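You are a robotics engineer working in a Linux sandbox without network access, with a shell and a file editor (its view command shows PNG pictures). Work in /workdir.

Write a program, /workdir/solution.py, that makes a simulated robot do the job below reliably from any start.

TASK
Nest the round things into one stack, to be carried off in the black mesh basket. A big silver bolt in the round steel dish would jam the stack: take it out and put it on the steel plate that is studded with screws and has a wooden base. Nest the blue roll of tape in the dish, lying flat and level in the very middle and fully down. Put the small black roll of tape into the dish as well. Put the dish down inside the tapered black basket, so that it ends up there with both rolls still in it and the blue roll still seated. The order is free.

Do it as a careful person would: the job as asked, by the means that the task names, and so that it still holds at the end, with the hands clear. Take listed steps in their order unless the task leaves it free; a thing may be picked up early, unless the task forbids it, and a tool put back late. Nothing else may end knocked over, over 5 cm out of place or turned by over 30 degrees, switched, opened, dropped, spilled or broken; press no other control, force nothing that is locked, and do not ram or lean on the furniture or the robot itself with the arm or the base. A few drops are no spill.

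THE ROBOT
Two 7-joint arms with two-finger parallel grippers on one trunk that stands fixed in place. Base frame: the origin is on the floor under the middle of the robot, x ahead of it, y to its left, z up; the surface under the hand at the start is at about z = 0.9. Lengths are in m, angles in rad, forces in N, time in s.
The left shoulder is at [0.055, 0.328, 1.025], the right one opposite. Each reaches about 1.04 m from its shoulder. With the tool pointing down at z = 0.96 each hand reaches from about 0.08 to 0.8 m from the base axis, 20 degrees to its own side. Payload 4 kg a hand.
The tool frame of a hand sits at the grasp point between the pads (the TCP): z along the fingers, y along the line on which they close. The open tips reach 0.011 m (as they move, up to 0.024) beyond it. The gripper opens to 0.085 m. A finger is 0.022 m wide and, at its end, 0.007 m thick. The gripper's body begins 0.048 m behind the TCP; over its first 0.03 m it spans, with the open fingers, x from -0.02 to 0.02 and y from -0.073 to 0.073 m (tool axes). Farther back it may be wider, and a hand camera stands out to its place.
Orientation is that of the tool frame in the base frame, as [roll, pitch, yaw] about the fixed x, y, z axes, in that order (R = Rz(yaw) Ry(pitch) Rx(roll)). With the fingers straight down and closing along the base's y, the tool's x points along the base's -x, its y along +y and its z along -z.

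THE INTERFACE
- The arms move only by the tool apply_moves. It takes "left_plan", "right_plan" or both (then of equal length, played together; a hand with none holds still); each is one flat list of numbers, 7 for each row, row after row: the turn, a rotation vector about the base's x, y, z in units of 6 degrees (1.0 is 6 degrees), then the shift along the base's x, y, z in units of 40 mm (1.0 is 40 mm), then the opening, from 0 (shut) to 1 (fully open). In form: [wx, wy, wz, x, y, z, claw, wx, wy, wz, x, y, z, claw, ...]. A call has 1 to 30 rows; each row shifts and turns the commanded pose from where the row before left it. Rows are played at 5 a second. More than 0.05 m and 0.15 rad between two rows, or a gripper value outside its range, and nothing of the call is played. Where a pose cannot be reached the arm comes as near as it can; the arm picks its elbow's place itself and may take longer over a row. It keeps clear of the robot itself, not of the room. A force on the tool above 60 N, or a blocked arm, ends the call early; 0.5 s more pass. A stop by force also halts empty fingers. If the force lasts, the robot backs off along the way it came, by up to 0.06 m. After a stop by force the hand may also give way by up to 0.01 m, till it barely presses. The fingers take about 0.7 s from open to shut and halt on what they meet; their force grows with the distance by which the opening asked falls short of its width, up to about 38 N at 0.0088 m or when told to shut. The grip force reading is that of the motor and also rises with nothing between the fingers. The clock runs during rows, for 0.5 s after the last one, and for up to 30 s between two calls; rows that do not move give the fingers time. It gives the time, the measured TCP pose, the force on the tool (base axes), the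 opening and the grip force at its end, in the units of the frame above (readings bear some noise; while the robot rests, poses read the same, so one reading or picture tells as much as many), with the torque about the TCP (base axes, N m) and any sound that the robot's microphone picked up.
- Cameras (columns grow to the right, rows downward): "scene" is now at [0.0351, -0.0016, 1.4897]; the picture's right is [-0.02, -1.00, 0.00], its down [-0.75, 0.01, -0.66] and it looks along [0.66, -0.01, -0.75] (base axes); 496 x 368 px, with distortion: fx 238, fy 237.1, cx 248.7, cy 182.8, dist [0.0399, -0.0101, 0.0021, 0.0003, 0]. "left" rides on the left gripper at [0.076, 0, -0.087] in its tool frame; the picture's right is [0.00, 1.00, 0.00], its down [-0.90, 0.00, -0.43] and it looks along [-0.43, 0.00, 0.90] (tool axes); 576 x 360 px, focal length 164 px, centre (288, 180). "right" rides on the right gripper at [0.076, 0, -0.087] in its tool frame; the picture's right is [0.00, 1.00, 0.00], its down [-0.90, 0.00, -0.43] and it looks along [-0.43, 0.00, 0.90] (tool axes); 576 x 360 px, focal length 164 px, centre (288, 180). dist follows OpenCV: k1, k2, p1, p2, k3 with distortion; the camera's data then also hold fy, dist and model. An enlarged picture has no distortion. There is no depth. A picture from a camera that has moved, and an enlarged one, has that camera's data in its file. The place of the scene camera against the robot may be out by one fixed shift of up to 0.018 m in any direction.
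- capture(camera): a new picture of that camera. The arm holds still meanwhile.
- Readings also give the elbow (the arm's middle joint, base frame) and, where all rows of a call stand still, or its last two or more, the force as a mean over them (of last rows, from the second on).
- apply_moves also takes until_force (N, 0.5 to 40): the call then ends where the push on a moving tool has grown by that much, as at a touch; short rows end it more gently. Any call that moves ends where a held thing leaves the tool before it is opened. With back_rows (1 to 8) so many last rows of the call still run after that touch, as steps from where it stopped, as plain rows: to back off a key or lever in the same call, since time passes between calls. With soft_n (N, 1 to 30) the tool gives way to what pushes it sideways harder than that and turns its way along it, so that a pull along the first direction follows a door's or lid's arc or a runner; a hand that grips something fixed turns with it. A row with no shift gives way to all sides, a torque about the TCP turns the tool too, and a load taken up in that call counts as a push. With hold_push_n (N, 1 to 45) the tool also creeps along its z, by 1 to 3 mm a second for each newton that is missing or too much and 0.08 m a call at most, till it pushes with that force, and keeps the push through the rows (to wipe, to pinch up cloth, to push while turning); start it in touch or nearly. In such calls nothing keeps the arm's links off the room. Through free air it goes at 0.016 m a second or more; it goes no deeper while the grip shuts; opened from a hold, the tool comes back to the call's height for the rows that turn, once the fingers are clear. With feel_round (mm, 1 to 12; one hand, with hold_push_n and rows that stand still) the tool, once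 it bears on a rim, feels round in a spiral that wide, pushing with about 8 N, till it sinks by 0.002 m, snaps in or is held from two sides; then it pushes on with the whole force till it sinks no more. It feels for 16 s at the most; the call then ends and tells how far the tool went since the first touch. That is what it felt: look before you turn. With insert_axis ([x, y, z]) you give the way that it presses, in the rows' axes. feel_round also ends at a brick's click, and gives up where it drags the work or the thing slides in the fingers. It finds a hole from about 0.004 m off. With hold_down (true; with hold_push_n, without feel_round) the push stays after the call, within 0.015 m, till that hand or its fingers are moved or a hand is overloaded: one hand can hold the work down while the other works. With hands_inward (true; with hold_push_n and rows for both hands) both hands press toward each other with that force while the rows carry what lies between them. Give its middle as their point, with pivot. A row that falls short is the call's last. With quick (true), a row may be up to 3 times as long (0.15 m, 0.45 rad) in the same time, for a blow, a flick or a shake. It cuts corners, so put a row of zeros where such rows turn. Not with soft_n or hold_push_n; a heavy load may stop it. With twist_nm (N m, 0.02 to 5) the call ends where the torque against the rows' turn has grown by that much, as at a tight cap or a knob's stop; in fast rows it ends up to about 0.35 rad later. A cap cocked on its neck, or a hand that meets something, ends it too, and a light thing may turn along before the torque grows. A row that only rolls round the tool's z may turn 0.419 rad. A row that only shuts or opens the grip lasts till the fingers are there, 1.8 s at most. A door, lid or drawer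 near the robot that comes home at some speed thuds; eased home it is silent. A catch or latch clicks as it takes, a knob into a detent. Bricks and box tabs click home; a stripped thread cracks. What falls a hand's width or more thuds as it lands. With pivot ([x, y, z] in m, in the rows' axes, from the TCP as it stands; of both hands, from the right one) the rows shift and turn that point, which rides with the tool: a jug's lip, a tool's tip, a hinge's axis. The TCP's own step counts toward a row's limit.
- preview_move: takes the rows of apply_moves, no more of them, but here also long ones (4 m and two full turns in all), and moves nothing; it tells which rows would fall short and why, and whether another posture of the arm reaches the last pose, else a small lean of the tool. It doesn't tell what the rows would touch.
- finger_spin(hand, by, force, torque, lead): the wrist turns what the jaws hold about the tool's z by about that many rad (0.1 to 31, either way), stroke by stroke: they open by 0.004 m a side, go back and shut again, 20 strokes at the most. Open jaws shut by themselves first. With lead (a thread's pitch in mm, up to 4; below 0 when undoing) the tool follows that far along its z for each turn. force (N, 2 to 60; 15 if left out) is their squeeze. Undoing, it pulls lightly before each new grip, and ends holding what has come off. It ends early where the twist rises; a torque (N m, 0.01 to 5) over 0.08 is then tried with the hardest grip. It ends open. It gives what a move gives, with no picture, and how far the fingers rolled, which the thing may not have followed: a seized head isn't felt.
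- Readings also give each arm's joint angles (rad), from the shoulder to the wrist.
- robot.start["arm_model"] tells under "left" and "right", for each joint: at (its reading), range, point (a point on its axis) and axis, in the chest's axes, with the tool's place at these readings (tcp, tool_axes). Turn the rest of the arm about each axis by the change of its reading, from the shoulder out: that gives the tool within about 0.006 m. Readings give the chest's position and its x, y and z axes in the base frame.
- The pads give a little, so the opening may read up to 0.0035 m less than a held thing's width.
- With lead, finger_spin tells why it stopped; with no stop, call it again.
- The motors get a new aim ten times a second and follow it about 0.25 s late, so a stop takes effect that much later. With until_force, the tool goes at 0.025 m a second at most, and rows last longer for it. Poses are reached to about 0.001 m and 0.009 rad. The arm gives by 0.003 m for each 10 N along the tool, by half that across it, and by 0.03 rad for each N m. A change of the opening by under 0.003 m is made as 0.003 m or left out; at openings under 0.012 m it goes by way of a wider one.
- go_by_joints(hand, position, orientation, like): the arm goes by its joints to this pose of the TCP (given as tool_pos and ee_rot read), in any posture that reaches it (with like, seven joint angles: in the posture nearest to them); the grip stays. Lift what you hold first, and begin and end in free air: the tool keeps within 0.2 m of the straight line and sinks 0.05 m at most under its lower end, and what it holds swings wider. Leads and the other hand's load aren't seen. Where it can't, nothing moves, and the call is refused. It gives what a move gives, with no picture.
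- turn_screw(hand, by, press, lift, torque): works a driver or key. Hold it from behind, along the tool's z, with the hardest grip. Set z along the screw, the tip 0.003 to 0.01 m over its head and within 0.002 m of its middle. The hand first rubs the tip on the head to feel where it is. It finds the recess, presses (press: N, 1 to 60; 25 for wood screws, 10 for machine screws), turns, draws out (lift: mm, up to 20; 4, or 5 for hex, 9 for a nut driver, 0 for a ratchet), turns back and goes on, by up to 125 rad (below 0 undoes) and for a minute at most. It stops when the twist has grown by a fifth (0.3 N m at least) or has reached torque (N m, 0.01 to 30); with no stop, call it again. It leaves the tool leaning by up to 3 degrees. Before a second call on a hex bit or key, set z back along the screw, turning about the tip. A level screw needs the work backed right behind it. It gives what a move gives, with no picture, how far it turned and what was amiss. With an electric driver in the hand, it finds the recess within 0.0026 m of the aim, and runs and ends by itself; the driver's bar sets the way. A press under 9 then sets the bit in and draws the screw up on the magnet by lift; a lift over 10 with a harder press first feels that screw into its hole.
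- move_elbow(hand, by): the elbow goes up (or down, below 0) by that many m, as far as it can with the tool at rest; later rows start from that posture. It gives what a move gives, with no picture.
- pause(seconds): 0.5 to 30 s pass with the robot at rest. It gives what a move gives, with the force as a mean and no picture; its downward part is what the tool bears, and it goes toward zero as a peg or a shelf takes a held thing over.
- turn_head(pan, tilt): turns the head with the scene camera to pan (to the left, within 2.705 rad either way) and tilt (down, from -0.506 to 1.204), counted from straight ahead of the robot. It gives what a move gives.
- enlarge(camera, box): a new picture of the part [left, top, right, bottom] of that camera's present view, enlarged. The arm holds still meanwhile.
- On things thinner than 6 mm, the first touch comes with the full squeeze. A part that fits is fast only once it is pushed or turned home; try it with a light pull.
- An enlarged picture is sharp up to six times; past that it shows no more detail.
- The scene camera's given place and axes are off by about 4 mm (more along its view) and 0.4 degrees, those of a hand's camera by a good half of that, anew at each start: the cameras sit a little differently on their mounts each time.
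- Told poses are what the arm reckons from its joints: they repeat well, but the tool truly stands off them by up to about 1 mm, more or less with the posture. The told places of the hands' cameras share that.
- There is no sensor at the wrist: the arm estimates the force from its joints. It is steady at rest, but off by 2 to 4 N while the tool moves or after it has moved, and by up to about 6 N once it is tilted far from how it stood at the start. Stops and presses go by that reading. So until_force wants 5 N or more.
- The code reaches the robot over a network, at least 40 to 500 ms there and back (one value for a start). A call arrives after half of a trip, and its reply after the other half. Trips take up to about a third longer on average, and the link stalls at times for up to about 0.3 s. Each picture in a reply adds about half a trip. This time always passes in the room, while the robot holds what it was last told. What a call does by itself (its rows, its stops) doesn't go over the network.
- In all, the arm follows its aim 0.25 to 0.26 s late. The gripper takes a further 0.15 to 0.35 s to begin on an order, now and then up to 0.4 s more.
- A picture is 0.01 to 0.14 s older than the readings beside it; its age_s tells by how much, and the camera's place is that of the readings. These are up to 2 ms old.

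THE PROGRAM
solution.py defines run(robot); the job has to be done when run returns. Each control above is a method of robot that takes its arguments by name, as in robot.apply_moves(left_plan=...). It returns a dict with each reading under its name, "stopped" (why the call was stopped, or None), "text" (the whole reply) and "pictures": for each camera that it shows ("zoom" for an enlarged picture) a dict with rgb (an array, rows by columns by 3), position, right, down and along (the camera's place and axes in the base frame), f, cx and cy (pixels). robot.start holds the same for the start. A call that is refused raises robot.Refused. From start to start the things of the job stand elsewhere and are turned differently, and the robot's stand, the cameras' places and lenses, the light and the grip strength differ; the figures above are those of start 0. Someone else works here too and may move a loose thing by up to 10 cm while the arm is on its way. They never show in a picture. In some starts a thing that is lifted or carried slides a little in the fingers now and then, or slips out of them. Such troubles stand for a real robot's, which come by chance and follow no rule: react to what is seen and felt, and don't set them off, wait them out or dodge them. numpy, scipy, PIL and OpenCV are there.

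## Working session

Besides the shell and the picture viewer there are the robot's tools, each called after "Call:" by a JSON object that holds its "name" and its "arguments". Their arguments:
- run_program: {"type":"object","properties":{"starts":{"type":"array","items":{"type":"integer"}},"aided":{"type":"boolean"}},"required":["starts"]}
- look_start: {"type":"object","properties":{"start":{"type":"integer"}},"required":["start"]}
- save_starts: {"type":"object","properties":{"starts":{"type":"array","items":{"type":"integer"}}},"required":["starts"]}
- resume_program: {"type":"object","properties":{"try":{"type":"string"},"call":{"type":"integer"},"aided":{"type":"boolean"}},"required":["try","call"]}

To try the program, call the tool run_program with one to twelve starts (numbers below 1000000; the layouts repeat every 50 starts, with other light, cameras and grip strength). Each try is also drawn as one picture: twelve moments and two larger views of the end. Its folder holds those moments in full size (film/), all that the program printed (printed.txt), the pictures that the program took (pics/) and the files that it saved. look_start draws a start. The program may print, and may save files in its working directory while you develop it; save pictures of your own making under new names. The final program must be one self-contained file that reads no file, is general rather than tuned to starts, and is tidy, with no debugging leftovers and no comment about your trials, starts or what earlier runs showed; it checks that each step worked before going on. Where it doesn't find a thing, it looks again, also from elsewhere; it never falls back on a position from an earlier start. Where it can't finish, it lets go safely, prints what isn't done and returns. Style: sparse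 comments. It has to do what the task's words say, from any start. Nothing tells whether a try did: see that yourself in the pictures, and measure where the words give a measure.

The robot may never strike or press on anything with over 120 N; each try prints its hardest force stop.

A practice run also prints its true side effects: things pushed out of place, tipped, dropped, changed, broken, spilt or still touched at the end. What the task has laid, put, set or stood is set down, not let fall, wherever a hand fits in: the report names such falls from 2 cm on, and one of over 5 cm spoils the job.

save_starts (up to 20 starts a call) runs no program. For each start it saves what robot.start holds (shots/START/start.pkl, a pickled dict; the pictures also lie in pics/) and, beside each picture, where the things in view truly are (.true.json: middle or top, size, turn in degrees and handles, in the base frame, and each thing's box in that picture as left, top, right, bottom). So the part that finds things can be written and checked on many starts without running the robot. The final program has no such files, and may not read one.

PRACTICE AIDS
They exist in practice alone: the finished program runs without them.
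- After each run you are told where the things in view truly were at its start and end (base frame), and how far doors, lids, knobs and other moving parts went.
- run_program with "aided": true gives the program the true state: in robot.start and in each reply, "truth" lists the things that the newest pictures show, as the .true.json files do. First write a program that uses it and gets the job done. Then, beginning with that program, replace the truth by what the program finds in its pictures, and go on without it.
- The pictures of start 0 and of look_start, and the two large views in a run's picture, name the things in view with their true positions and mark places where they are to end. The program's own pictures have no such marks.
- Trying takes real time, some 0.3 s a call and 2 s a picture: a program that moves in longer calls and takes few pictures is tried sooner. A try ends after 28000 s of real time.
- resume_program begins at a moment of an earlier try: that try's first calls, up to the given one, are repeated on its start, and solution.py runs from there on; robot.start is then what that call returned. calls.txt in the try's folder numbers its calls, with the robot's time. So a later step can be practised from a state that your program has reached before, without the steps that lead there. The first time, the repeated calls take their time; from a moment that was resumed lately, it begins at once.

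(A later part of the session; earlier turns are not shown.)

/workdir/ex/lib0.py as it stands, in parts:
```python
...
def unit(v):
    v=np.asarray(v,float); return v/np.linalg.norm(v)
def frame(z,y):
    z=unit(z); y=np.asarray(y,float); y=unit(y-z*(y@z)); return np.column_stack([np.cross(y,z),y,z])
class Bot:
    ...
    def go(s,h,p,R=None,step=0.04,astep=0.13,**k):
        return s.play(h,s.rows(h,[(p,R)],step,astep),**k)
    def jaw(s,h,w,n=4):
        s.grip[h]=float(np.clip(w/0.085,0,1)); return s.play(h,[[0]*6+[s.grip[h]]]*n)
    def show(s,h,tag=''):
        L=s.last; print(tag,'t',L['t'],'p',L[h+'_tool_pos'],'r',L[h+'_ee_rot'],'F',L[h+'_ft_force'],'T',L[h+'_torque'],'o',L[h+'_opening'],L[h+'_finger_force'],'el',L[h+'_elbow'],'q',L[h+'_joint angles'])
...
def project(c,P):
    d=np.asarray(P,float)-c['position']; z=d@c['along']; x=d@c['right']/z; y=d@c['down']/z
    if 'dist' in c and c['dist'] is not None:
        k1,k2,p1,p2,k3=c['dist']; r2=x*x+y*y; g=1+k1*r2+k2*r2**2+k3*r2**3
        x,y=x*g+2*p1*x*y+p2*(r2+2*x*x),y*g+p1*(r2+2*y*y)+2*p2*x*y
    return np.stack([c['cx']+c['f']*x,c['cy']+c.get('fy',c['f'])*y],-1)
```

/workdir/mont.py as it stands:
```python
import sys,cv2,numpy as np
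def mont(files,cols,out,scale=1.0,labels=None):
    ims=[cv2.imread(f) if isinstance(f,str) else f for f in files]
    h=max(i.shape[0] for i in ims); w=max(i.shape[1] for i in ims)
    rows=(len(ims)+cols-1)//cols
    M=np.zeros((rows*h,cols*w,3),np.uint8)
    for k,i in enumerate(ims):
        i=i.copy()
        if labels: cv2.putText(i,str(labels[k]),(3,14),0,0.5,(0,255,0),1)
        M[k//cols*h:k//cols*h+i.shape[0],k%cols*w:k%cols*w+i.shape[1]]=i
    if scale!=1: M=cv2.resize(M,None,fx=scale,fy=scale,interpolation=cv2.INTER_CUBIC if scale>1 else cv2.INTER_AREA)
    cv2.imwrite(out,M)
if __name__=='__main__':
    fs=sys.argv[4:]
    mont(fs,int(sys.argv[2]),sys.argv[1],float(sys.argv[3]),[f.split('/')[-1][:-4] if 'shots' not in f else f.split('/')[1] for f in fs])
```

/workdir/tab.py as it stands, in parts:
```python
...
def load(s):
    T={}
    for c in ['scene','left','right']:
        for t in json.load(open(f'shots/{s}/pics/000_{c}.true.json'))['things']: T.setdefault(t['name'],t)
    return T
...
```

Call:
{"name": "run_program", "arguments": {"starts": [0], "aided": true}}

```text
start 0: the program ran to its end; ended at 10 s after 14 calls; force stops 0; side effects: none; picture: runs/003_start0/film.png
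truly, at the start (base frame, m): ten millimetre bolt middle [0.63, 0.14, 0.923], turned 90.0 degrees; steel test plate middle [0.261, 0.236, 0.916], turned 74.0 degrees; masking tape middle [0.775, 0.204, 0.912], turned 178.0 degrees; steel parts dish middle [0.63, 0.14, 0.921], turned 90.0 degrees; insulating tape middle [0.781, -0.004, 0.909], turned 37.0 degrees; waste paper basket middle [0.634, -0.221, 1.045], turned -13.0 degrees; hex socket screw middle [0.3, 0.272, 0.928], turned 74.0 degrees; gauge spindle middle [0.34, 0.459, 0.937], turned to 0.0 degrees (shut 0.0, open 122.0); red peak hand middle [0.334, 0.452, 0.932], turned to 0.0 degrees (shut 0.0, open 124.0); star screw middle [0.292, 0.243, 0.928], turned 74.0 degrees; big hex bolt middle [0.252, 0.301, 0.928], turned 74.0 degrees; back cover screw middle [0.272, -0.452, 0.941], turned 90.0 degrees; purple case lid middle [0.333, -0.228, 0.909], turned to 190.6 degrees (shut 0.0, open 191.0); torque gauge middle [0.34, 0.46, 0.915], turned 90.0 degrees; slotted screw middle [0.284, 0.214, 0.928], turned 74.0 degrees; middle hex bolt middle [0.236, 0.243, 0.928], turned 74.0 degrees
truly, at the end (base frame, m): ten millimetre bolt middle [0.63, 0.14, 0.923], turned 90.0 degrees; steel test plate middle [0.261, 0.236, 0.916], turned 74.0 degrees; masking tape middle [0.775, 0.204, 0.912], turned 178.0 degrees; steel parts dish middle [0.63, 0.14, 0.921], turned 90.0 degrees; insulating tape middle [0.781, -0.004, 0.909], turned 37.0 degrees; waste paper basket middle [0.634, -0.221, 1.045], turned -13.0 degrees; back cover screw middle [0.272, -0.452, 0.941], turned 90.0 degrees; purple case lid middle [0.333, -0.228, 0.909], turned to 190.6 degrees (shut 0.0, open 191.0); box cover plate middle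 [0.3, -0.5, 0.941], turned 90.0 degrees; die-cast box middle [0.3, -0.5, 0.92], turned 90.0 degrees; shaft clip middle [0.298, -0.156, 0.925], slid to -0.0 (shut 0.0, open 0.002); front cover screw middle [0.328, -0.548, 0.941], turned 90.0 degrees; ratchet screwdriver middle [0.173, -0.319, 0.916], turned -3.0 degrees; extension bar middle [0.273, -0.145, 0.932], turned -90.0 degrees; ten millimetre nut middle [0.55, 0.565, 0.904], turned 90.0 degrees; ratchet collar middle [0.177, -0.258, 0.917], turned to -0.0 degrees (shut -24.0, open 24.0)
truly, parts that move: gauge spindle turns from 0 (shut) to 122 (open) degrees: 0 at the start, 0 to 0 on the way, 0 at the end; red peak hand turns from 0 (shut) to 124 (open) degrees: 0 at the start, 0 to 0 on the way, 0 at the end; purple case lid turns from 0 (shut) to 191 (open) degrees: 190.6 at the start, 190.6 to 190.6 on the way, 190.6 at the end; shaft clip slides from 0 (shut) to 2 (open) mm: -0 at the start, -0 to -0 on the way, -0 at the end; ratchet collar turns from -24 (shut) to 24 (open) degrees: -0 at the start, -0 to -0 on the way, -0 at the end
: 402.4, 'age_s': 0.016, 'rgb': (369, 496, 3)}
{'position': array([ 0.0351, -0.0016,  1.4897]), 'right': array([-0.0178, -0.9998,  0.    ]), 'down': array([-0.748 ,  0.0134, -0.6636]), 'along': array([ 0.6635, -0.0118, -0.7481]), 'f': 844.2, 'cx': 602.3, 'cy': -125.6, 'age_s': 0.017, 'rgb': (369, 496, 3)}
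{'position': array([ 0.0351, -0.0016,  1.4897]), 'right': array([-0.0178, -0.9998,  0.    ]), 'down': array([-0.748 ,  0.0134, -0.6636]), 'along': array([ 0.6635, -0.0118, -0.7481]), 'f': 651.2, 'cx': 69.8, 'cy': 313.3, 'age_s': 0.027, 'rgb': (369, 496, 3)}
t: 3.4
left_tool_pos: [0.6004, 0.1405, 1.0817]
left_ee_rot: [3.14, 0.002, 3.138]
left_ft_force: [2.0, -0.4, 0.5]
left_torque: [-0.12, 0.2, -0.26]
left_opening: 0.0853
left_finger_force: 0.0
left_joint angles: [-2.457, -0.864, -1.841, 0.766, -0.887, 1.902, -3.039]
left_elbow: [0.3021, 0.1149, 1.293]
right_tool_pos: [0.3738, -0.3351, 1.1293]
right_ee_rot: [3.141, 0.002, 3.142]
right_ft_force: [0.2, 0.4, 1.2]
right_torque: [-0.03, -0.03, -0.03]
right_opening: 0.0853
right_finger_force: 0.0
right_joint angles: [-1.915, -0.384, -1.332, 1.569, -0.375, 1.66, -2.576]
right_elbow: [0.105, -0.1729, 1.4128]
left joints allow a turn about the tool's z of: [6.283, 0.0]
chest position: [-0.0, -0.0, 1.0249]
chest axes: [[1.0, 0.0, 0.0], [0.0, 1.0, 0.0], [0.0, 0.0, 1.0]]
head pan, tilt: [-0.017, 0.845]
[]
{'position': array([0.5243, 0.1411, 1.1697]), 'right': array([0.003 , 1.    , 0.0007]), 'down': array([ 0.9023, -0.003 ,  0.431 ]), 'along': array([ 0.431 , -0.0006, -0.9023]), 'f': 438.0, 'cx': 290.7, 'cy': 202.7, 'age_s': 0.043, 'rgb': (360, 576, 3)}
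 t 6.6 p [0.6006, 0.1406, 1.0803] r [3.14, 0.002, 3.138] F [2.3, -0.8, 0.5] T [-0.07, 0.34, -0.29] o 0.0 30.3 el [0.3018, 0.1141, 1.2929] q [-2.454, -0.866, -1.841, 0.773, -0.885, 1.897, -3.035]
left hand would fall short: row 2, 3, 4, 5, 6, 7, 8, 9, 10, 11, 12, 13, 14, 15 (row 2: joint 6, 7 at its end (1 is at the shoulder); short by 0.01 m and 0.122 rad; another posture of the arm reaches the last pose)
 t 9.7 p [0.5978, 0.3091, 1.05] r [-2.984, -0.23, -2.743] F [0.1, -0.3, 2.5] T [0.22, -0.13, -0.35] o 0.0 30.2 el [0.3789, 0.2249, 1.2789] q [-2.866, -0.908, -1.878, 0.843, -1.019, 2.051, -3.061]
[0.5424 0.3012 1.152 ]
{'position': array([0.5423, 0.3012, 1.152 ]), 'right': array([-0.4155,  0.8967, -0.1529]), 'down': array([0.8736, 0.4401, 0.2075]), 'along': array([ 0.2533, -0.0475, -0.9662]), 'f': 563.1, 'cx': 613.7, 'cy': 277.7, 'age_s': 0.027, 'rgb': (360, 576, 3)}
```

```bash
cd /workdir; ls runs/003_start0 runs/003_start0/pics; cat runs/003_start0/calls.txt | cut -c1-200; head -c 2500 runs/003_start0/printed.txt
```

```text
runs/003_start0:
calls.txt
film
film.png
pics
printed.txt
solution.py

runs/003_start0/pics:
000_left.json
000_left.png
000_right.json
000_right.png
000_scene.json
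000_scene.png
001_zoom.json
001_zoom.png
002_zoom.json
002_zoom.png
003_zoom.json
003_zoom.png
004_zoom.json
004_zoom.png
006_left.json
006_left.png
007_zoom.json
007_zoom.png
010_left.json
010_left.png
014_left.json
014_left.png
015_zoom.json
015_zoom.png
1 0.1 s enlarge
2 0.2 s enlarge
3 0.3 s enlarge
4 0.5 s enlarge
5 3.4 s apply_moves
6 3.5 s capture
7 3.6 s enlarge
8 6.6 s apply_moves
9 6.7 s capture
10 6.8 s preview_move
11 8.1 s apply_moves
12 9.7 s apply_moves
13 9.8 s capture
14 9.9 s enlarge
<class 'list'>
{'position': array([ 0.0351, -0.0016,  1.4897]), 'right': array([-0.0179, -0.9998,  0.    ]), 'down': array([-0.748 ,  0.0134, -0.6636]), 'along': array([ 0.6635, -0.0118, -0.7481]), 'f': 1457.5, 'cx': 520.6, 'cy': 305.9, 'age_s': 0.046, 'rgb': (369, 496, 3)}
6.12 times; it has an f, cx and cy of its own
['stopped', 'text', '6.12 times; it has an f, cx and cy of its own', 'truth', 'pictures']
{'position': array([ 0.0351, -0.0016,  1.4897]), 'right': array([-0.0178, -0.9998,  0.    ]), 'down': array([-0.748 ,  0.0134, -0.6636]), 'along': array([ 0.6635, -0.0118, -0.7481]), 'f': 1169.7, 'cx': 393.2, 'cy': 402.4, 'age_s': 0.016, 'rgb': (369, 496, 3)}
{'position': array([ 0.0351, -0.0016,  1.4897]), 'right': array([-0.0178, -0.9998,  0.    ]), 'down': array([-0.748 ,  0.0134, -0.6636]), 'along': array([ 0.6635, -0.0118, -0.7481]), 'f': 844.2, 'cx': 602.3, 'cy': -125.6, 'age_s': 0.017, 'rgb': (369, 496, 3)}
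{'position': array([ 0.0351, -0.0016,  1.4897]), 'right': array([-0.0178, -0.9998,  0.    ]), 'down': array([-0.748 ,  0.0134, -0.6636]), 'along': array([ 0.6635, -0.0118, -0.7481]), 'f': 651.2, 'cx': 69.8, 'cy': 313.3, 'age_s': 0.027, 'rgb': (369, 496, 3)}
t: 3.4
left_tool_pos: [0.6004, 0.1405, 1.0817]
left_ee_rot: [3.14, 0.002, 3.138]
left_ft_force: [2.0, -0.4, 0.5]
left_torque: [-0.12, 0.2, -0.26]
left_opening: 0.0853
left_finger_force: 0.0
left_joint angles: [-2.457, -0.864, -1.841, 0.766, -0.887, 1.902, -3.039]
left_elbow: [0.3021, 0.1149, 1.293]
right_tool_pos: [0.3738, -0.3351, 1.1293]
right_ee_rot: [3.141, 0.002, 3.142]
right_ft_force: [0.2, 0.4, 1.2]
right_torque: [-0.03, -0.03, -0.03]
right_opening: 0.0853
right_finger_force: 0.0
right_joint angles: [-1.915, -0.384, -1.332, 1.569, -0.375, 1.66, -2.576]
right_elbow: [0.105, -0.1729, 1.4128]
left joints allow a turn about the tool's z of: [6.283, 0.0]
chest position: [-0.0, -0.0, 1.0249]
chest axes: [[1.0, 0.0, 0.0], [0.0, 1.0, 0.0], [0.0, 0.0, 1.0]]
head pan, tilt: [-0.017, 0.845]
[]
{'position': array([0.5243, 0.1411, 1.1697]), 'right': array([0.003 , 1.    , 0.0007]), 'down': array([ 0.9023, -0.003 ,  0.431 ]), 'along': array([ 0.431 , -0.0006, -0.9023]), 'f': 438.0, 'cx': 290.7, 'cy': 202.7, 'age_s': 0.043, 'rgb': (360, 576, 3)}
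 t 6.6 p [0.6006, 0.1406, 1.0803] r [3.14, 0.002, 3.138] F [2.3, -0.8, 0.5] T [-0.07, 0.34, -0.29] o 0.0 30.3 el [0.3018, 0.1141, 1.2929] q [-2.454, -0.866, -1.841, 0.773, -0.885, 1.897, -3.035]
left hand would fall short: row 2, 3, 4, 5, 6, 7, 8, 9, 10, 11
```

```bash
cd /workdir; P=runs/003_start0/pics; python3 mont.py v/a.png 3 1.1 $P/00{1,2,3,4}_zoom.png $P/006_left.png $P/007_zoom.png $P/010_left.png $P/014_left.png $P/015_zoom.png
```

```text
(no output)
```

View /workdir/v/a.png

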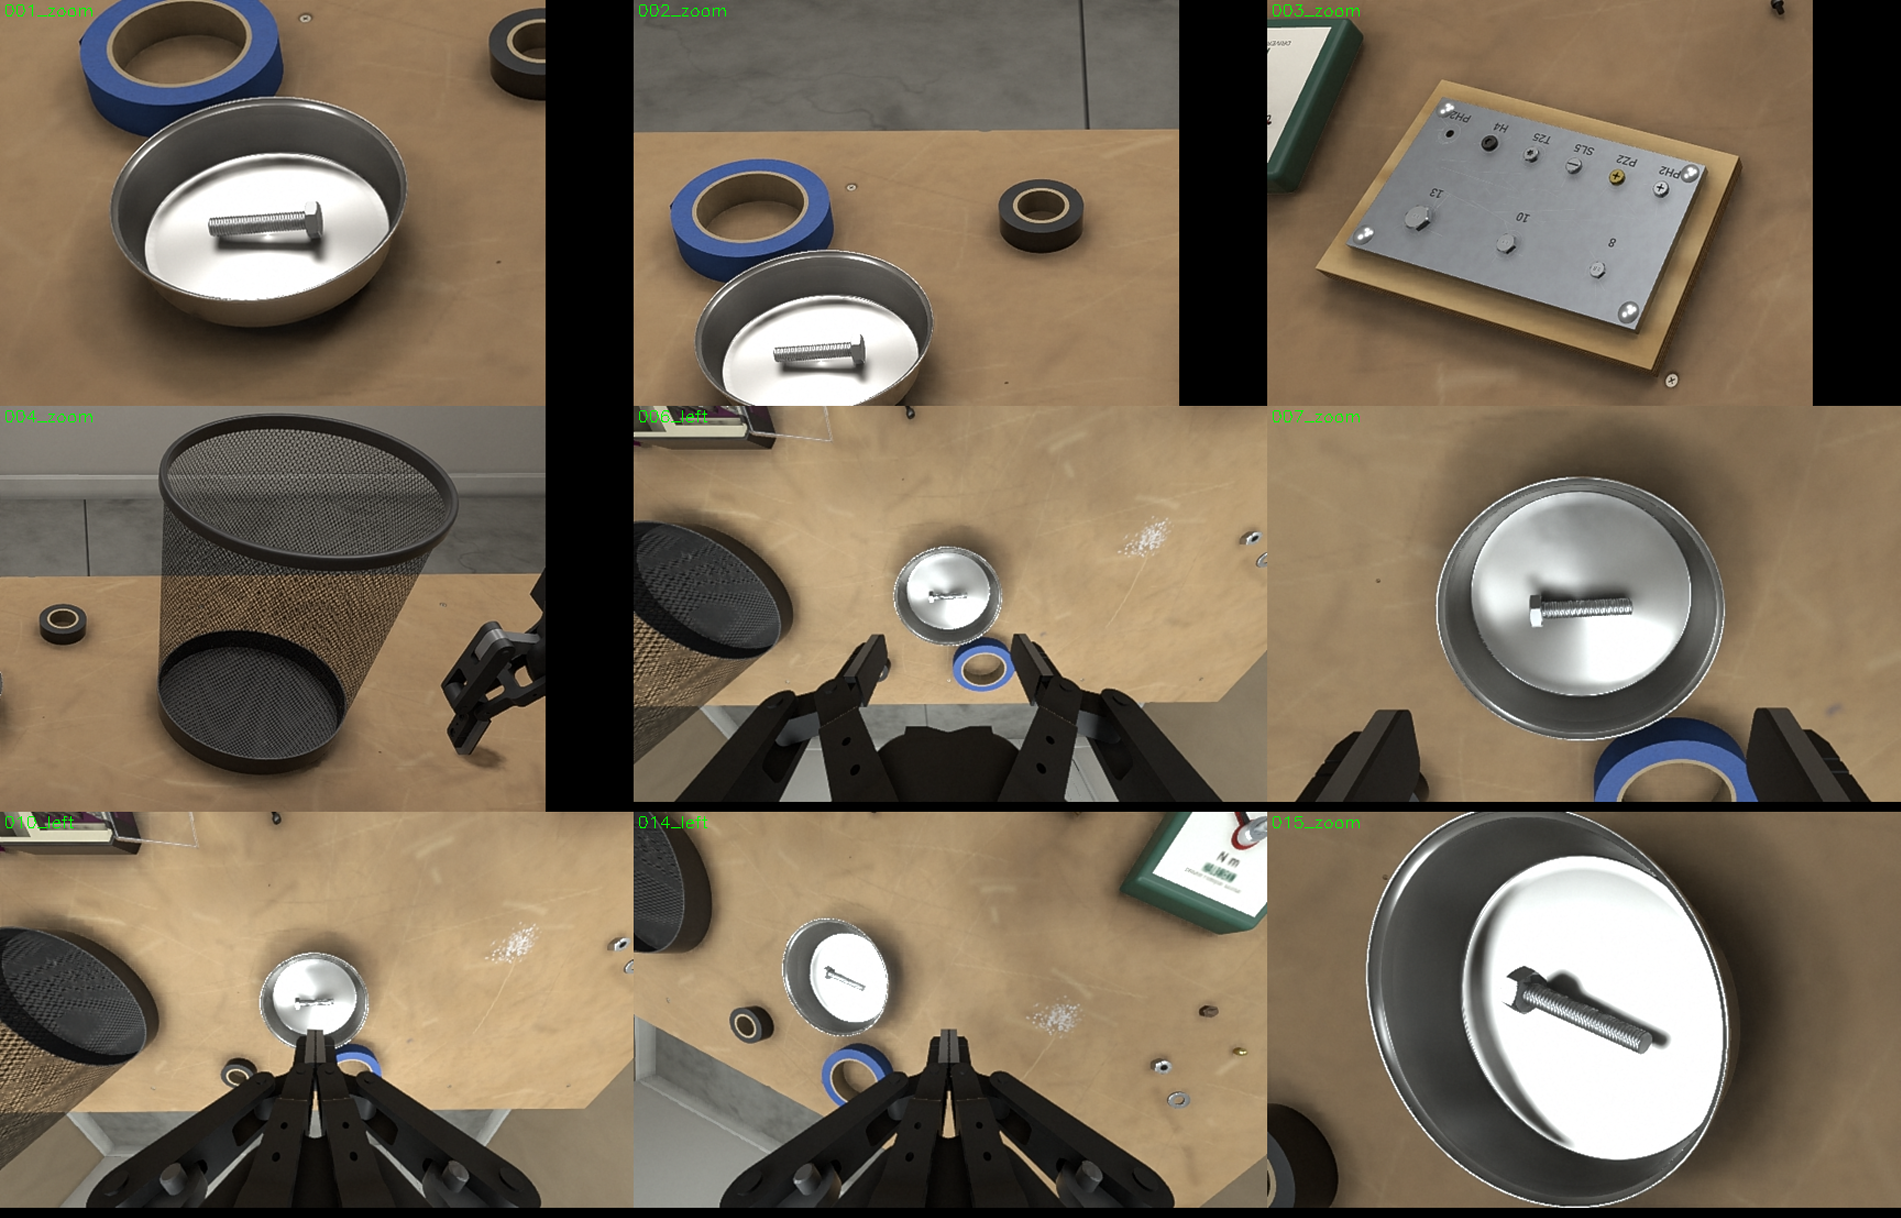

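```bash
cd /workdir; cat > ex/kin.py <<'E'
class Kin:
    def __init__(s,start,h):
        m=start['arm_model'][h]; C=np.array(start['chest axes']).T; o=np.array(start['chest position'])
        s.at=np.array(m['at']); s.lo,s.hi=np.array(m['range']).T
        s.pt=np.array(m['point'])@C.T+o; a=np.array(m['axis'])@C.T; s.ax=a/np.linalg.norm(a,axis=1)[:,None]
        s.tcp=C@m['tcp']+o; s.R=Rot.from_matrix(C@np.array(m['tool_axes']).T).as_matrix()
        s.K=[np.array([[0,-z,y],[z,0,-x],[-y,x,0]]) for x,y,z in s.ax]; s.K2=[k@k for k in s.K]
    def fk(s,q):
        R=np.eye(3); t=np.zeros(3); P=[];A=[]
        for i,d in enumerate(np.asarray(q)-s.at):
            P.append(R@s.pt[i]+t); A.append(R@s.ax[i])
            R=R@(np.eye(3)+np.sin(d)*s.K[i]+(1-np.cos(d))*s.K2[i]); t=P[-1]-R@s.pt[i]
        return R@s.tcp+t,R@s.R,np.array(P),np.array(A)
    def ik(s,p,Q,q,up=0.0,it=60):
        q=np.array(q,float)
        for k in range(it):
            t,R,P,A=s.fk(q)
            e=np.r_[p-t,0.3*Rot.from_matrix(Q@R.T).as_rotvec()]
            J=np.vstack([np.cross(A,t-P).T,0.3*A.T])
            Ji=J.T@np.linalg.inv(J@J.T+1e-4*np.eye(6))
            dq=Ji@e
            if up and k<it-10:
                g=np.r_[np.cross(A[:3],P[3]-P[:3])[:,2],0,0,0,0]
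                dq+=up*(g-Ji@(J@g))
            elif np.linalg.norm(e)<2e-4: break
            q=np.clip(q+dq*min(1,0.3/max(1e-9,abs(dq).max())),s.lo+.03,s.hi-.03)
        return q,np.linalg.norm(e)
E
cat ex/lib0.py ex/kin.py > k0.py; python3 - <<'E'
from k0 import *
for s in range(0,40,3):
    st=pickle.load(open(f'shots/{s}/start.pkl','rb')); print(s,st['left_joint angles'],st['right_joint angles'],st['right_elbow'])
st=pickle.load(open('shots/0/start.pkl','rb'))
K=Kin(st,'left'); t,R,P,A=K.fk([-2.454, -0.866, -1.841, 0.773, -0.885, 1.897, -3.035]); print(t,R,P)
import json
c=json.load(open('runs/003_start0/pics/004_zoom.json')); c={k:np.array(v) if isinstance(v,list) else v for k,v in c.items()}
im=cv2.resize(cv2.imread('runs/003_start0/pics/004_zoom.png'),None,fx=3,fy=3,interpolation=cv2.INTER_CUBIC)
a=np.linspace(0,6.283,90)
for r,z,col in[(.13,1.184,(0,0,255)),(.12,1.19,(0,255,255)),(.1,.9,(0,255,0)),(.1025,.93,(255,0,0))]:
    for u,v in project(c,np.c_[.634+r*np.cos(a),-.221+r*np.sin(a),z+0*a]): cv2.circle(im,(int(u*3),int(v*3)),2,col,-1)
cv2.imwrite('v/a.png',im)
E
```

```text
0 [-1.897, -0.356, -1.356, 1.566, -0.349, 1.648, -2.611] [-1.915, -0.384, -1.332, 1.569, -0.375, 1.66, -2.576] [0.105, -0.1729, 1.4128]
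3 [-1.909, -0.375, -1.34, 1.569, -0.367, 1.656, -2.587] [-1.913, -0.384, -1.332, 1.569, -0.375, 1.66, -2.574] [0.105, -0.173, 1.4131]
6 [-1.909, -0.375, -1.34, 1.569, -0.367, 1.655, -2.587] [-1.915, -0.384, -1.332, 1.569, -0.375, 1.662, -2.576] [0.1058, -0.1731, 1.4128]
9 [-1.899, -0.356, -1.356, 1.567, -0.349, 1.648, -2.611] [-1.915, -0.384, -1.332, 1.567, -0.375, 1.662, -2.576] [0.1059, -0.173, 1.413]
12 [1.929, -0.607, 1.141, 1.618, 0.559, 1.768, 2.396] [-1.227, 0.44, -1.775, 1.567, 0.433, 1.66, 2.615] [0.1059, -0.498, 1.4079]
15 [1.929, -0.611, 1.143, 1.618, 0.56, 1.77, 2.395] [-1.229, 0.44, -1.773, 1.567, 0.433, 1.66, 2.615] [0.1058, -0.4981, 1.408]
18 [1.927, -0.607, 1.14, 1.621, 0.559, 1.77, 2.4] [-1.227, 0.44, -1.775, 1.567, 0.433, 1.66, 2.615] [0.1059, -0.498, 1.4077]
21 [-1.899, -0.356, -1.354, 1.567, -0.349, 1.648, -2.611] [-1.915, -0.384, -1.332, 1.567, -0.374, 1.66, -2.574] [0.1051, -0.1729, 1.4128]
24 [-1.899, -0.356, -1.354, 1.567, -0.351, 1.648, -2.611] [-1.915, -0.384, -1.332, 1.569, -0.375, 1.66, -2.576] [0.1062, -0.173, 1.413]
27 [1.927, -0.609, 1.141, 1.62, 0.56, 1.77, 2.398] [-1.229, 0.44, -1.775, 1.567, 0.433, 1.66, 2.615] [0.1058, -0.498, 1.408]
30 [1.929, -0.609, 1.141, 1.62, 0.56, 1.77, 2.398] [-1.232, 0.438, -1.775, 1.566, 0.429, 1.66, 2.618] [0.1048, -0.497, 1.4078]
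33 [-1.901, -0.356, -1.354, 1.567, -0.349, 1.648, -2.611] [-1.915, -0.384, -1.332, 1.569, -0.375, 1.66, -2.576] [0.1048, -0.1729, 1.4129]
36 [-1.885, -0.316, -1.396, 1.567, -0.316, 1.625, -2.662] [-1.916, -0.384, -1.33, 1.569, -0.379, 1.66, -2.576] [0.1061, -0.173, 1.412]
39 [1.929, -0.609, 1.141, 1.62, 0.56, 1.77, 2.398] [-1.229, 0.44, -1.775, 1.567, 0.433, 1.66, 2.615] [0.1061, -0.4979, 1.408]
[0.6007 0.1407 1.0798] [[-1.      0.003   0.0012]
 [ 0.003   1.      0.0023]
 [-0.0012  0.0023 -1.    ]] [[0.06   0.33   0.8965]
 [0.0566 0.3259 1.0249]
 [0.1764 0.2192 1.1612]
 [0.3022 0.1136 1.2928]
 [0.5005 0.1301 1.3553]
 [0.6004 0.1402 1.3893]
 [0.6006 0.1405 1.2218]]
```

View /workdir/v/a.png

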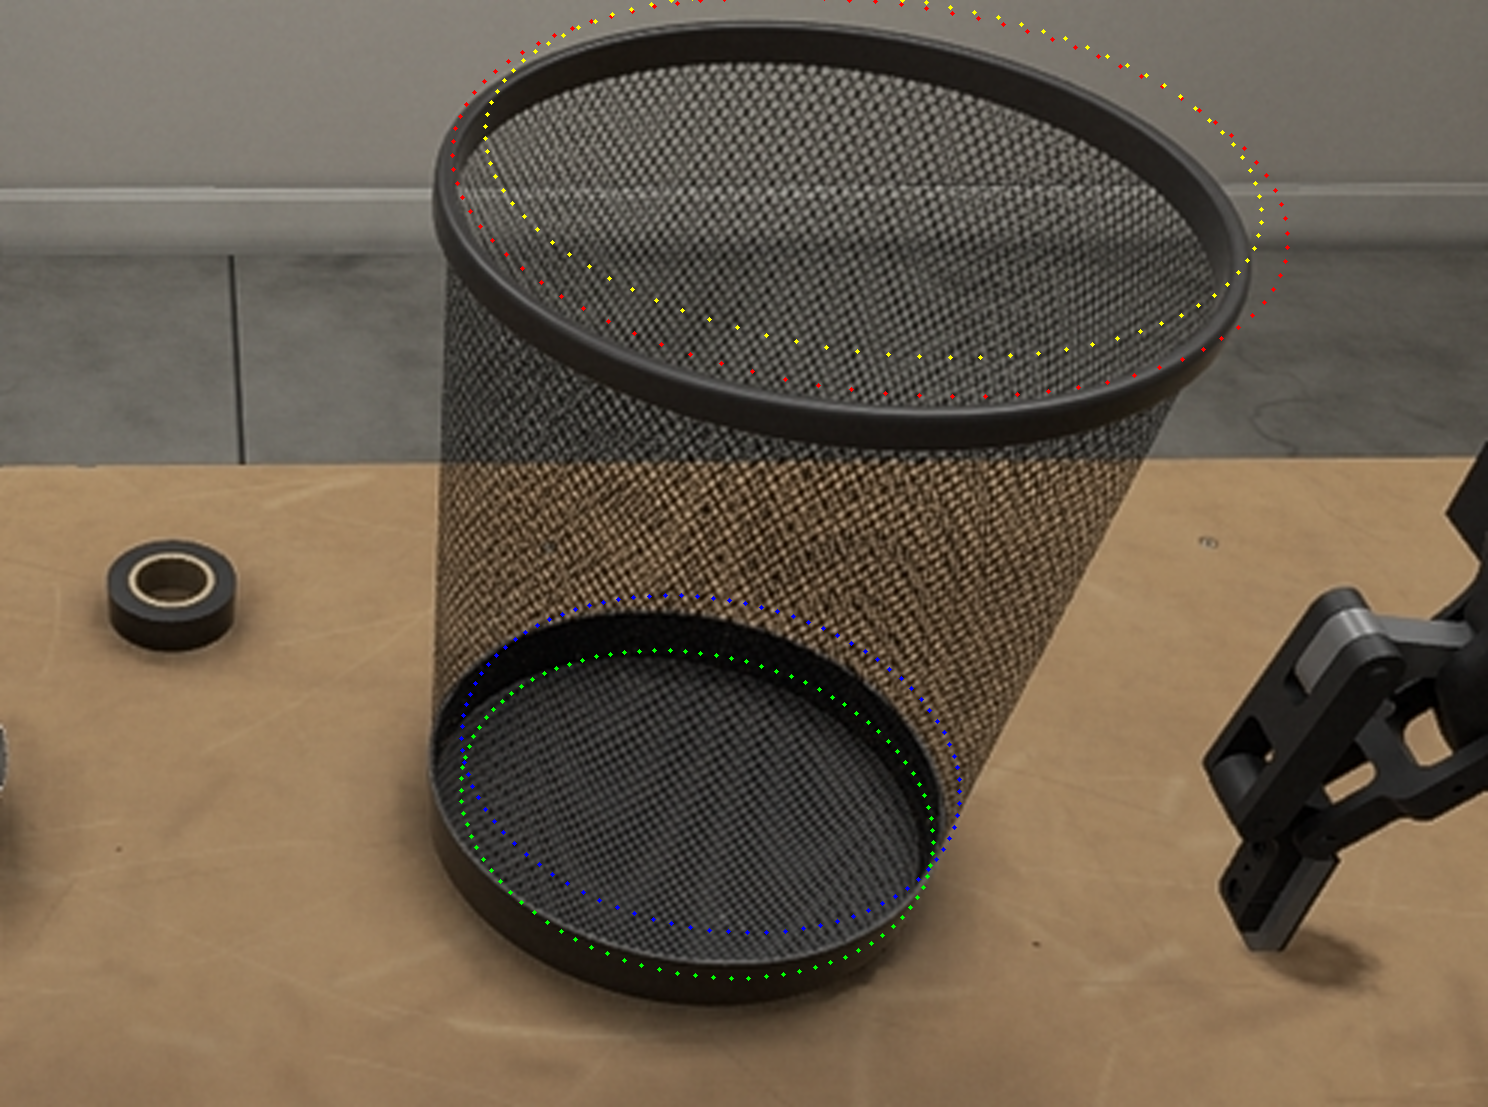

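```bash
cd /workdir; cat > ex/e2.py <<'E'
def run(robot):
    b=Bot(robot); S=robot.start['pictures']['scene']; h='right'; K=Kin(robot.start,h)
    def zoom(cam,c,P,hw):
        u,v=project(c,P); return robot.enlarge(camera=cam,box=[int(u-hw),int(v-hw*.75),int(u+hw),int(v+hw*.75)])
    def jump(p,R,seed):
        q,e=K.ik(np.array(p),R,seed,up=.5); print('ik',q,e)
        b.last=robot.go_by_joints(hand=h,position=list(map(float,p)),orientation=Rot.from_matrix(R).as_euler('xyz').tolist(),like=q.tolist()); b.show(h)
    b.go('left',[.3,.5,1.15])
    b.go(h,[.3,-.25,1.2])
    v=unit([.33,0,-.3]); p=S['position']+v*.42+[0,.12,0]
    R=frame([0,1,0],np.cross([0,1,0],v)*-1)
    print(R,p)
    jump(p,R,b.last[h+'_joint angles'])
    for w in(.085,.02,0):
        b.jaw(h,w); zoom('scene',S,p-[0,.12,0],110)
    R2=R@Rot.from_rotvec([0,0,np.pi/2]).as_matrix()
    jump(p,R2,b.last[h+'_joint angles'])
    zoom('scene',S,p-[0,.12,0],110)
    zoom('scene',S,p-[0,.02,0],45)
    jump(p,R,b.last[h+'_joint angles'])
    b.jaw(h,.02); zoom('scene',S,p-[0,.02,0],45)
E
cat ex/lib0.py ex/kin.py ex/e2.py > solution.py
```

```text
(no output)
```

Call:
{"name": "run_program", "arguments": {"starts": [0]}}

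```text
start 0: the program ran to its end; ended at 30 s after 15 calls; force stops 0; side effects: none; picture: runs/004_start0/film.png
truly, at the start (base frame, m): ten millimetre bolt middle [0.63, 0.14, 0.923], turned 90.0 degrees; steel test plate middle [0.261, 0.236, 0.916], turned 74.0 degrees; masking tape middle [0.775, 0.204, 0.912], turned 178.0 degrees; steel parts dish middle [0.63, 0.14, 0.921], turned 90.0 degrees; insulating tape middle [0.781, -0.004, 0.909], turned 37.0 degrees; waste paper basket middle [0.634, -0.221, 1.045], turned -13.0 degrees; hex socket screw middle [0.3, 0.272, 0.928], turned 74.0 degrees; gauge spindle middle [0.34, 0.459, 0.937], turned to 0.0 degrees (shut 0.0, open 122.0); red peak hand middle [0.334, 0.452, 0.932], turned to 0.0 degrees (shut 0.0, open 124.0); star screw middle [0.292, 0.243, 0.928], turned 74.0 degrees; big hex bolt middle [0.252, 0.301, 0.928], turned 74.0 degrees; back cover screw middle [0.272, -0.452, 0.941], turned 90.0 degrees; purple case lid middle [0.333, -0.228, 0.909], turned to 190.6 degrees (shut 0.0, open 191.0); torque gauge middle [0.34, 0.46, 0.915], turned 90.0 degrees; slotted screw middle [0.284, 0.214, 0.928], turned 74.0 degrees; middle hex bolt middle [0.236, 0.243, 0.928], turned 74.0 degrees
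truly, at the end (base frame, m): ten millimetre bolt middle [0.63, 0.14, 0.923], turned 90.0 degrees; steel test plate middle [0.261, 0.236, 0.916], turned 74.0 degrees; masking tape middle [0.775, 0.204, 0.912], turned 178.0 degrees; steel parts dish middle [0.63, 0.14, 0.921], turned 90.0 degrees; insulating tape middle [0.781, -0.004, 0.909], turned 37.0 degrees; waste paper basket middle [0.634, -0.221, 1.045], turned -13.0 degrees; gauge spindle middle [0.34, 0.459, 0.937], turned to 0.0 degrees (shut 0.0, open 122.0); red peak hand middle [0.334, 0.452, 0.932], turned to 0.0 degrees (shut 0.0, open 124.0); torque gauge middle [0.34, 0.46, 0.915], turned 90.0 degrees; cross-head screw middle [0.268, 0.156, 0.928], turned 74.0 degrees; ribbed cross-head screw middle [0.276, 0.185, 0.928], turned 74.0 degrees; big hex bolt middle [0.252, 0.301, 0.928], turned 74.0 degrees; slotted screw middle [0.284, 0.214, 0.928], turned 74.0 degrees; sheared bolt head middle [0.47, 0.565, 0.905], turned 105.0 degrees; star screw middle [0.292, 0.243, 0.928], turned 74.0 degrees; small hex bolt middle [0.22, 0.185, 0.927], turned 74.0 degrees
truly, parts that move: gauge spindle turns from 0 (shut) to 122 (open) degrees: 0 at the start, 0 to 0 on the way, 0 at the end; red peak hand turns from 0 (shut) to 124 (open) degrees: 0 at the start, 0 to 0 on the way, 0 at the end; purple case lid turns from 0 (shut) to 191 (open) degrees: 190.6 at the start, 190.6 to 190.6 on the way, 190.6 at the end; shaft clip slides from 0 (shut) to 2 (open) mm: -0 at the start, -0 to -0 on the way, -0 at the end; bar clip slides from 0 (shut) to 2 (open) mm: -0 at the start, -0 to -0 on the way, -0 at the end
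[[-0.7399  0.6727  0.    ]
 [ 0.     -0.      1.    ]
 [ 0.6727  0.7399  0.    ]] [0.3459 0.1184 1.2072]
ik [-2.4252 -0.259  -2.7322  2.1285 -1.8706  1.4201 -3.0243] 0.015879891518901977
 t 10.3 p [0.3454, 0.1184, 1.2074] r [1.571, -0.738, -3.141] F [3.4, -4.0, -3.8] T [0.9, -0.1, 0.33] o 0.0853 0.2 el [0.136, -0.258, 1.4329] q [-2.553, -0.244, -2.887, 2.133, -1.861, 1.377, -3.063]
ik [-2.7739 -0.2312 -3.0243  2.0726 -1.7344  1.3138 -3.0243] 0.509170920090998
 t 24.9 p [0.3456, 0.1186, 1.2072] r [-1.571, -0.834, 0.0] F [3.0, -6.1, -2.7] T [0.63, 0.02, 0.25] o 0.0 30.8 el [0.3599, -0.4992, 1.2668] q [-0.478, 0.974, -1.688, 2.108, 0.833, -0.209, -0.576]
ik [-0.0797  0.3092 -0.6523  2.1176  1.2672 -1.0725  0.1878] 3.126375436476528e-05
 t 28.5 p [0.3455, 0.1185, 1.2075] r [1.567, -0.74, -3.137] F [3.0, -2.7, -1.7] T [0.47, 0.0, 0.29] o 0.0 29.8 el [0.1841, -0.347, 1.4261] q [-0.084, 0.312, -0.656, 2.117, 1.269, -1.075, 0.187]
```

```bash
cd /workdir; P=runs/004_start0/pics; ls $P | grep zoom.png; python3 - <<'E'
from k0 import *
import json,glob
from mont import mont
def cam(f):
    c=json.load(open(f[:-4]+'.json')); return {k:np.array(v) if isinstance(v,list) else v for k,v in c.items()}
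fs=sorted(glob.glob('runs/004_start0/pics/*zoom.png'))
p=np.array([0.3454,0.1184,1.2074]); out=[]
for i,f in enumerate(fs):
    if i==1: continue
    c=cam(f); im=cv2.imread(f)
    # resample to the plane through tool axis, 0.5mm/px
    u=np.array([-0.6727,0,-0.7399]); k=0.0005 if i<4 else .00025
    s,t=np.meshgrid(np.arange(720)*k-80*k,(np.arange(520)-260)*k)
    P=p+s[...,None]*[0,-1,0]+t[...,None]*u
    m=project(c,P).astype(np.float32); o=cv2.remap(im,m[...,0],m[...,1],cv2.INTER_CUBIC)
    o=(255*(o/255.)**.6).astype(np.uint8)
    for x in range(0,720,40): o[::4,x]=(0,255,255) if x!=80 else (0,0,255)
    for y in range(20,520,40): o[y,::4]=(0,255,255) if y!=260 else (0,0,255)
    out.append(o)
mont(out,3,'v/a.png',.9)
E
```

```text
006_zoom.png
008_zoom.png
011_zoom.png
014_zoom.png
015_zoom.png
019_zoom.png
```

View /workdir/v/a.png

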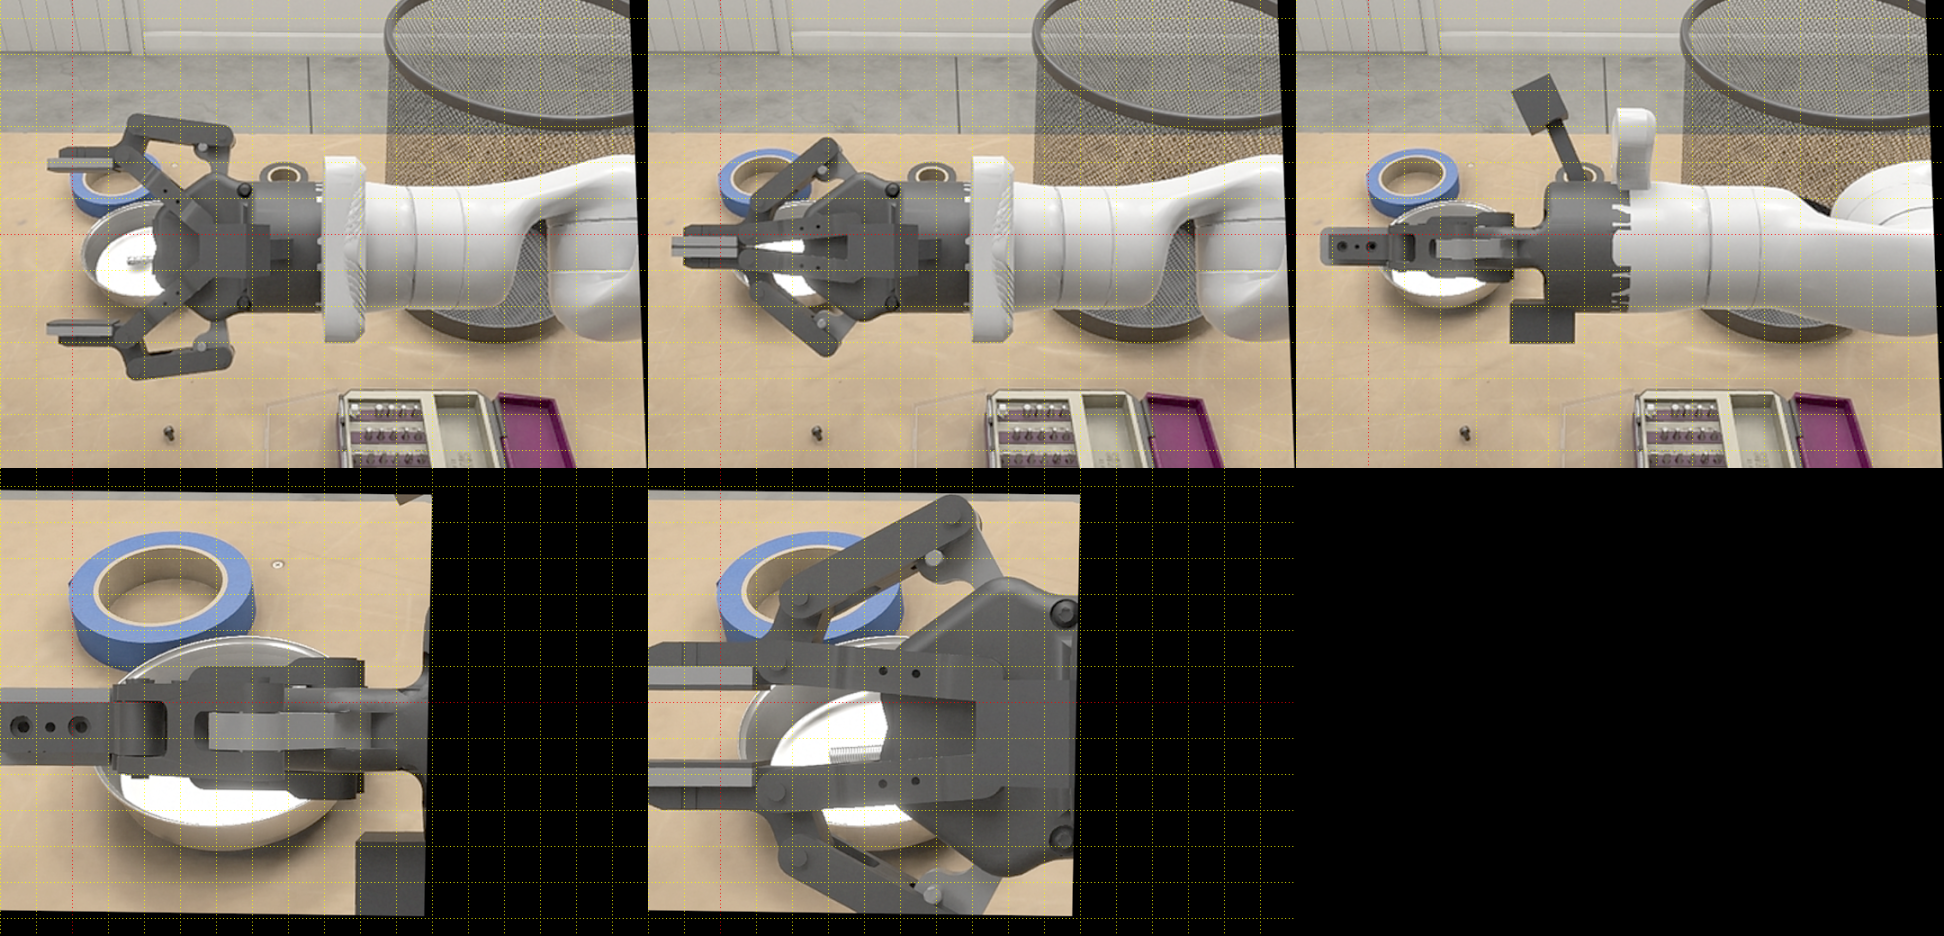

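```bash
cd /workdir; cat > ex/e3.py <<'E'
def run(robot):
    b=Bot(robot); S=robot.start['pictures']['scene']
    KK={h:Kin(robot.start,h) for h in('left','right')}
    def zoom(P,hw,tag=''):
        u,v=project(S,P); r=robot.enlarge(camera='scene',box=[int(u-hw),int(v-hw*.75),int(u+hw),int(v+hw*.75)])
        print(tag,[(t['name'][:9],t['centre'],t.get('tilt'),t.get('foot_top_z')) for t in r['truth'] if t['name'] in('masking tape','steel parts dish')])
    def jump(h,p,R,seed):
        q,e=KK[h].ik(np.array(p),R,seed,up=.5); print('ik',q,e)
        b.last=robot.go_by_joints(hand=h,position=list(map(float,p)),orientation=Rot.from_matrix(R).as_euler('xyz').tolist(),like=q.tolist()); b.show(h)
    T={t['name']:np.array(t['centre']) for t in robot.start['truth']}
    h='left'; c=T['masking tape']; R=frame([0,0,-1],[0,1,0])
    b.jaw(h,.035)
    b.go(h,[c[0],c[1],1.0],R); b.show(h)
    b.go(h,[c[0],c[1],.931],R,step=.02); b.show(h)
    for w in(.048,.052,.056,.062,.07):
        b.jaw(h,w); b.show(h,w)
    zoom(c,40)
    b.go(h,[c[0],c[1],1.0],R,step=.02); b.show(h); zoom(c+[0,0,.08],40,'lifted'); robot.capture(camera=h)
    b.last=robot.pause(seconds=5); b.show(h); zoom(c+[0,0,.08],40,'5s')
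    b.go(h,[c[0],c[1],.932],R,step=.02); b.show(h)
    b.jaw(h,.035); b.go(h,[c[0],c[1],1.05],R); zoom(c,40,'down')
    b.go(h,[.4,.4,1.15])
    h='right'; d=T['steel parts dish']; u=unit([d[0]-.055,d[1]+.328,0]); a=np.radians(18)
    z=u*np.sin(a)-np.array([0,0,1])*np.cos(a); R=frame(z,u)
    rim=np.r_[d[:2]-u[:2]*.0725,.942]
    b.go(h,[.35,-.1,1.15]); b.jaw(h,.025)
    jump(h,rim-z*.09,R,[-2.2,.8,0,1,0,1.2,1.5])
    b.go(h,rim-z*.006,R,step=.02); b.show(h); zoom(d,45,'at')
    b.jaw(h,0); b.show(h); zoom(d,45,'shut')
    b.go(h,rim+[0,0,.05],R,step=.02); b.show(h); zoom(d+[0,0,.05],45,'lifted'); robot.capture(camera=h)
    b.last=robot.pause(seconds=5); b.show(h); zoom(d+[0,0,.05],45,'5s')
    R2=frame([0,0,-1],u)
    b.go(h,rim+[0,0,.05]-u*.03,R2,step=.02); b.show(h); zoom(d+[0,0,.05],45,'upright')
    b.go(h,rim+[0,0,.0]-u*.03,R2,step=.005,until_force=6); b.show(h); zoom(d,45,'touch')
    b.go(h,rim+[0,0,.003]-u*.03,R2,step=.005,until_force=15); b.show(h); zoom(d,45,'pressed')
    b.jaw(h,.02); b.show(h); zoom(d,45,'open')
E
cat ex/lib0.py ex/kin.py ex/e3.py > solution.py
```

```text
(no output)
```

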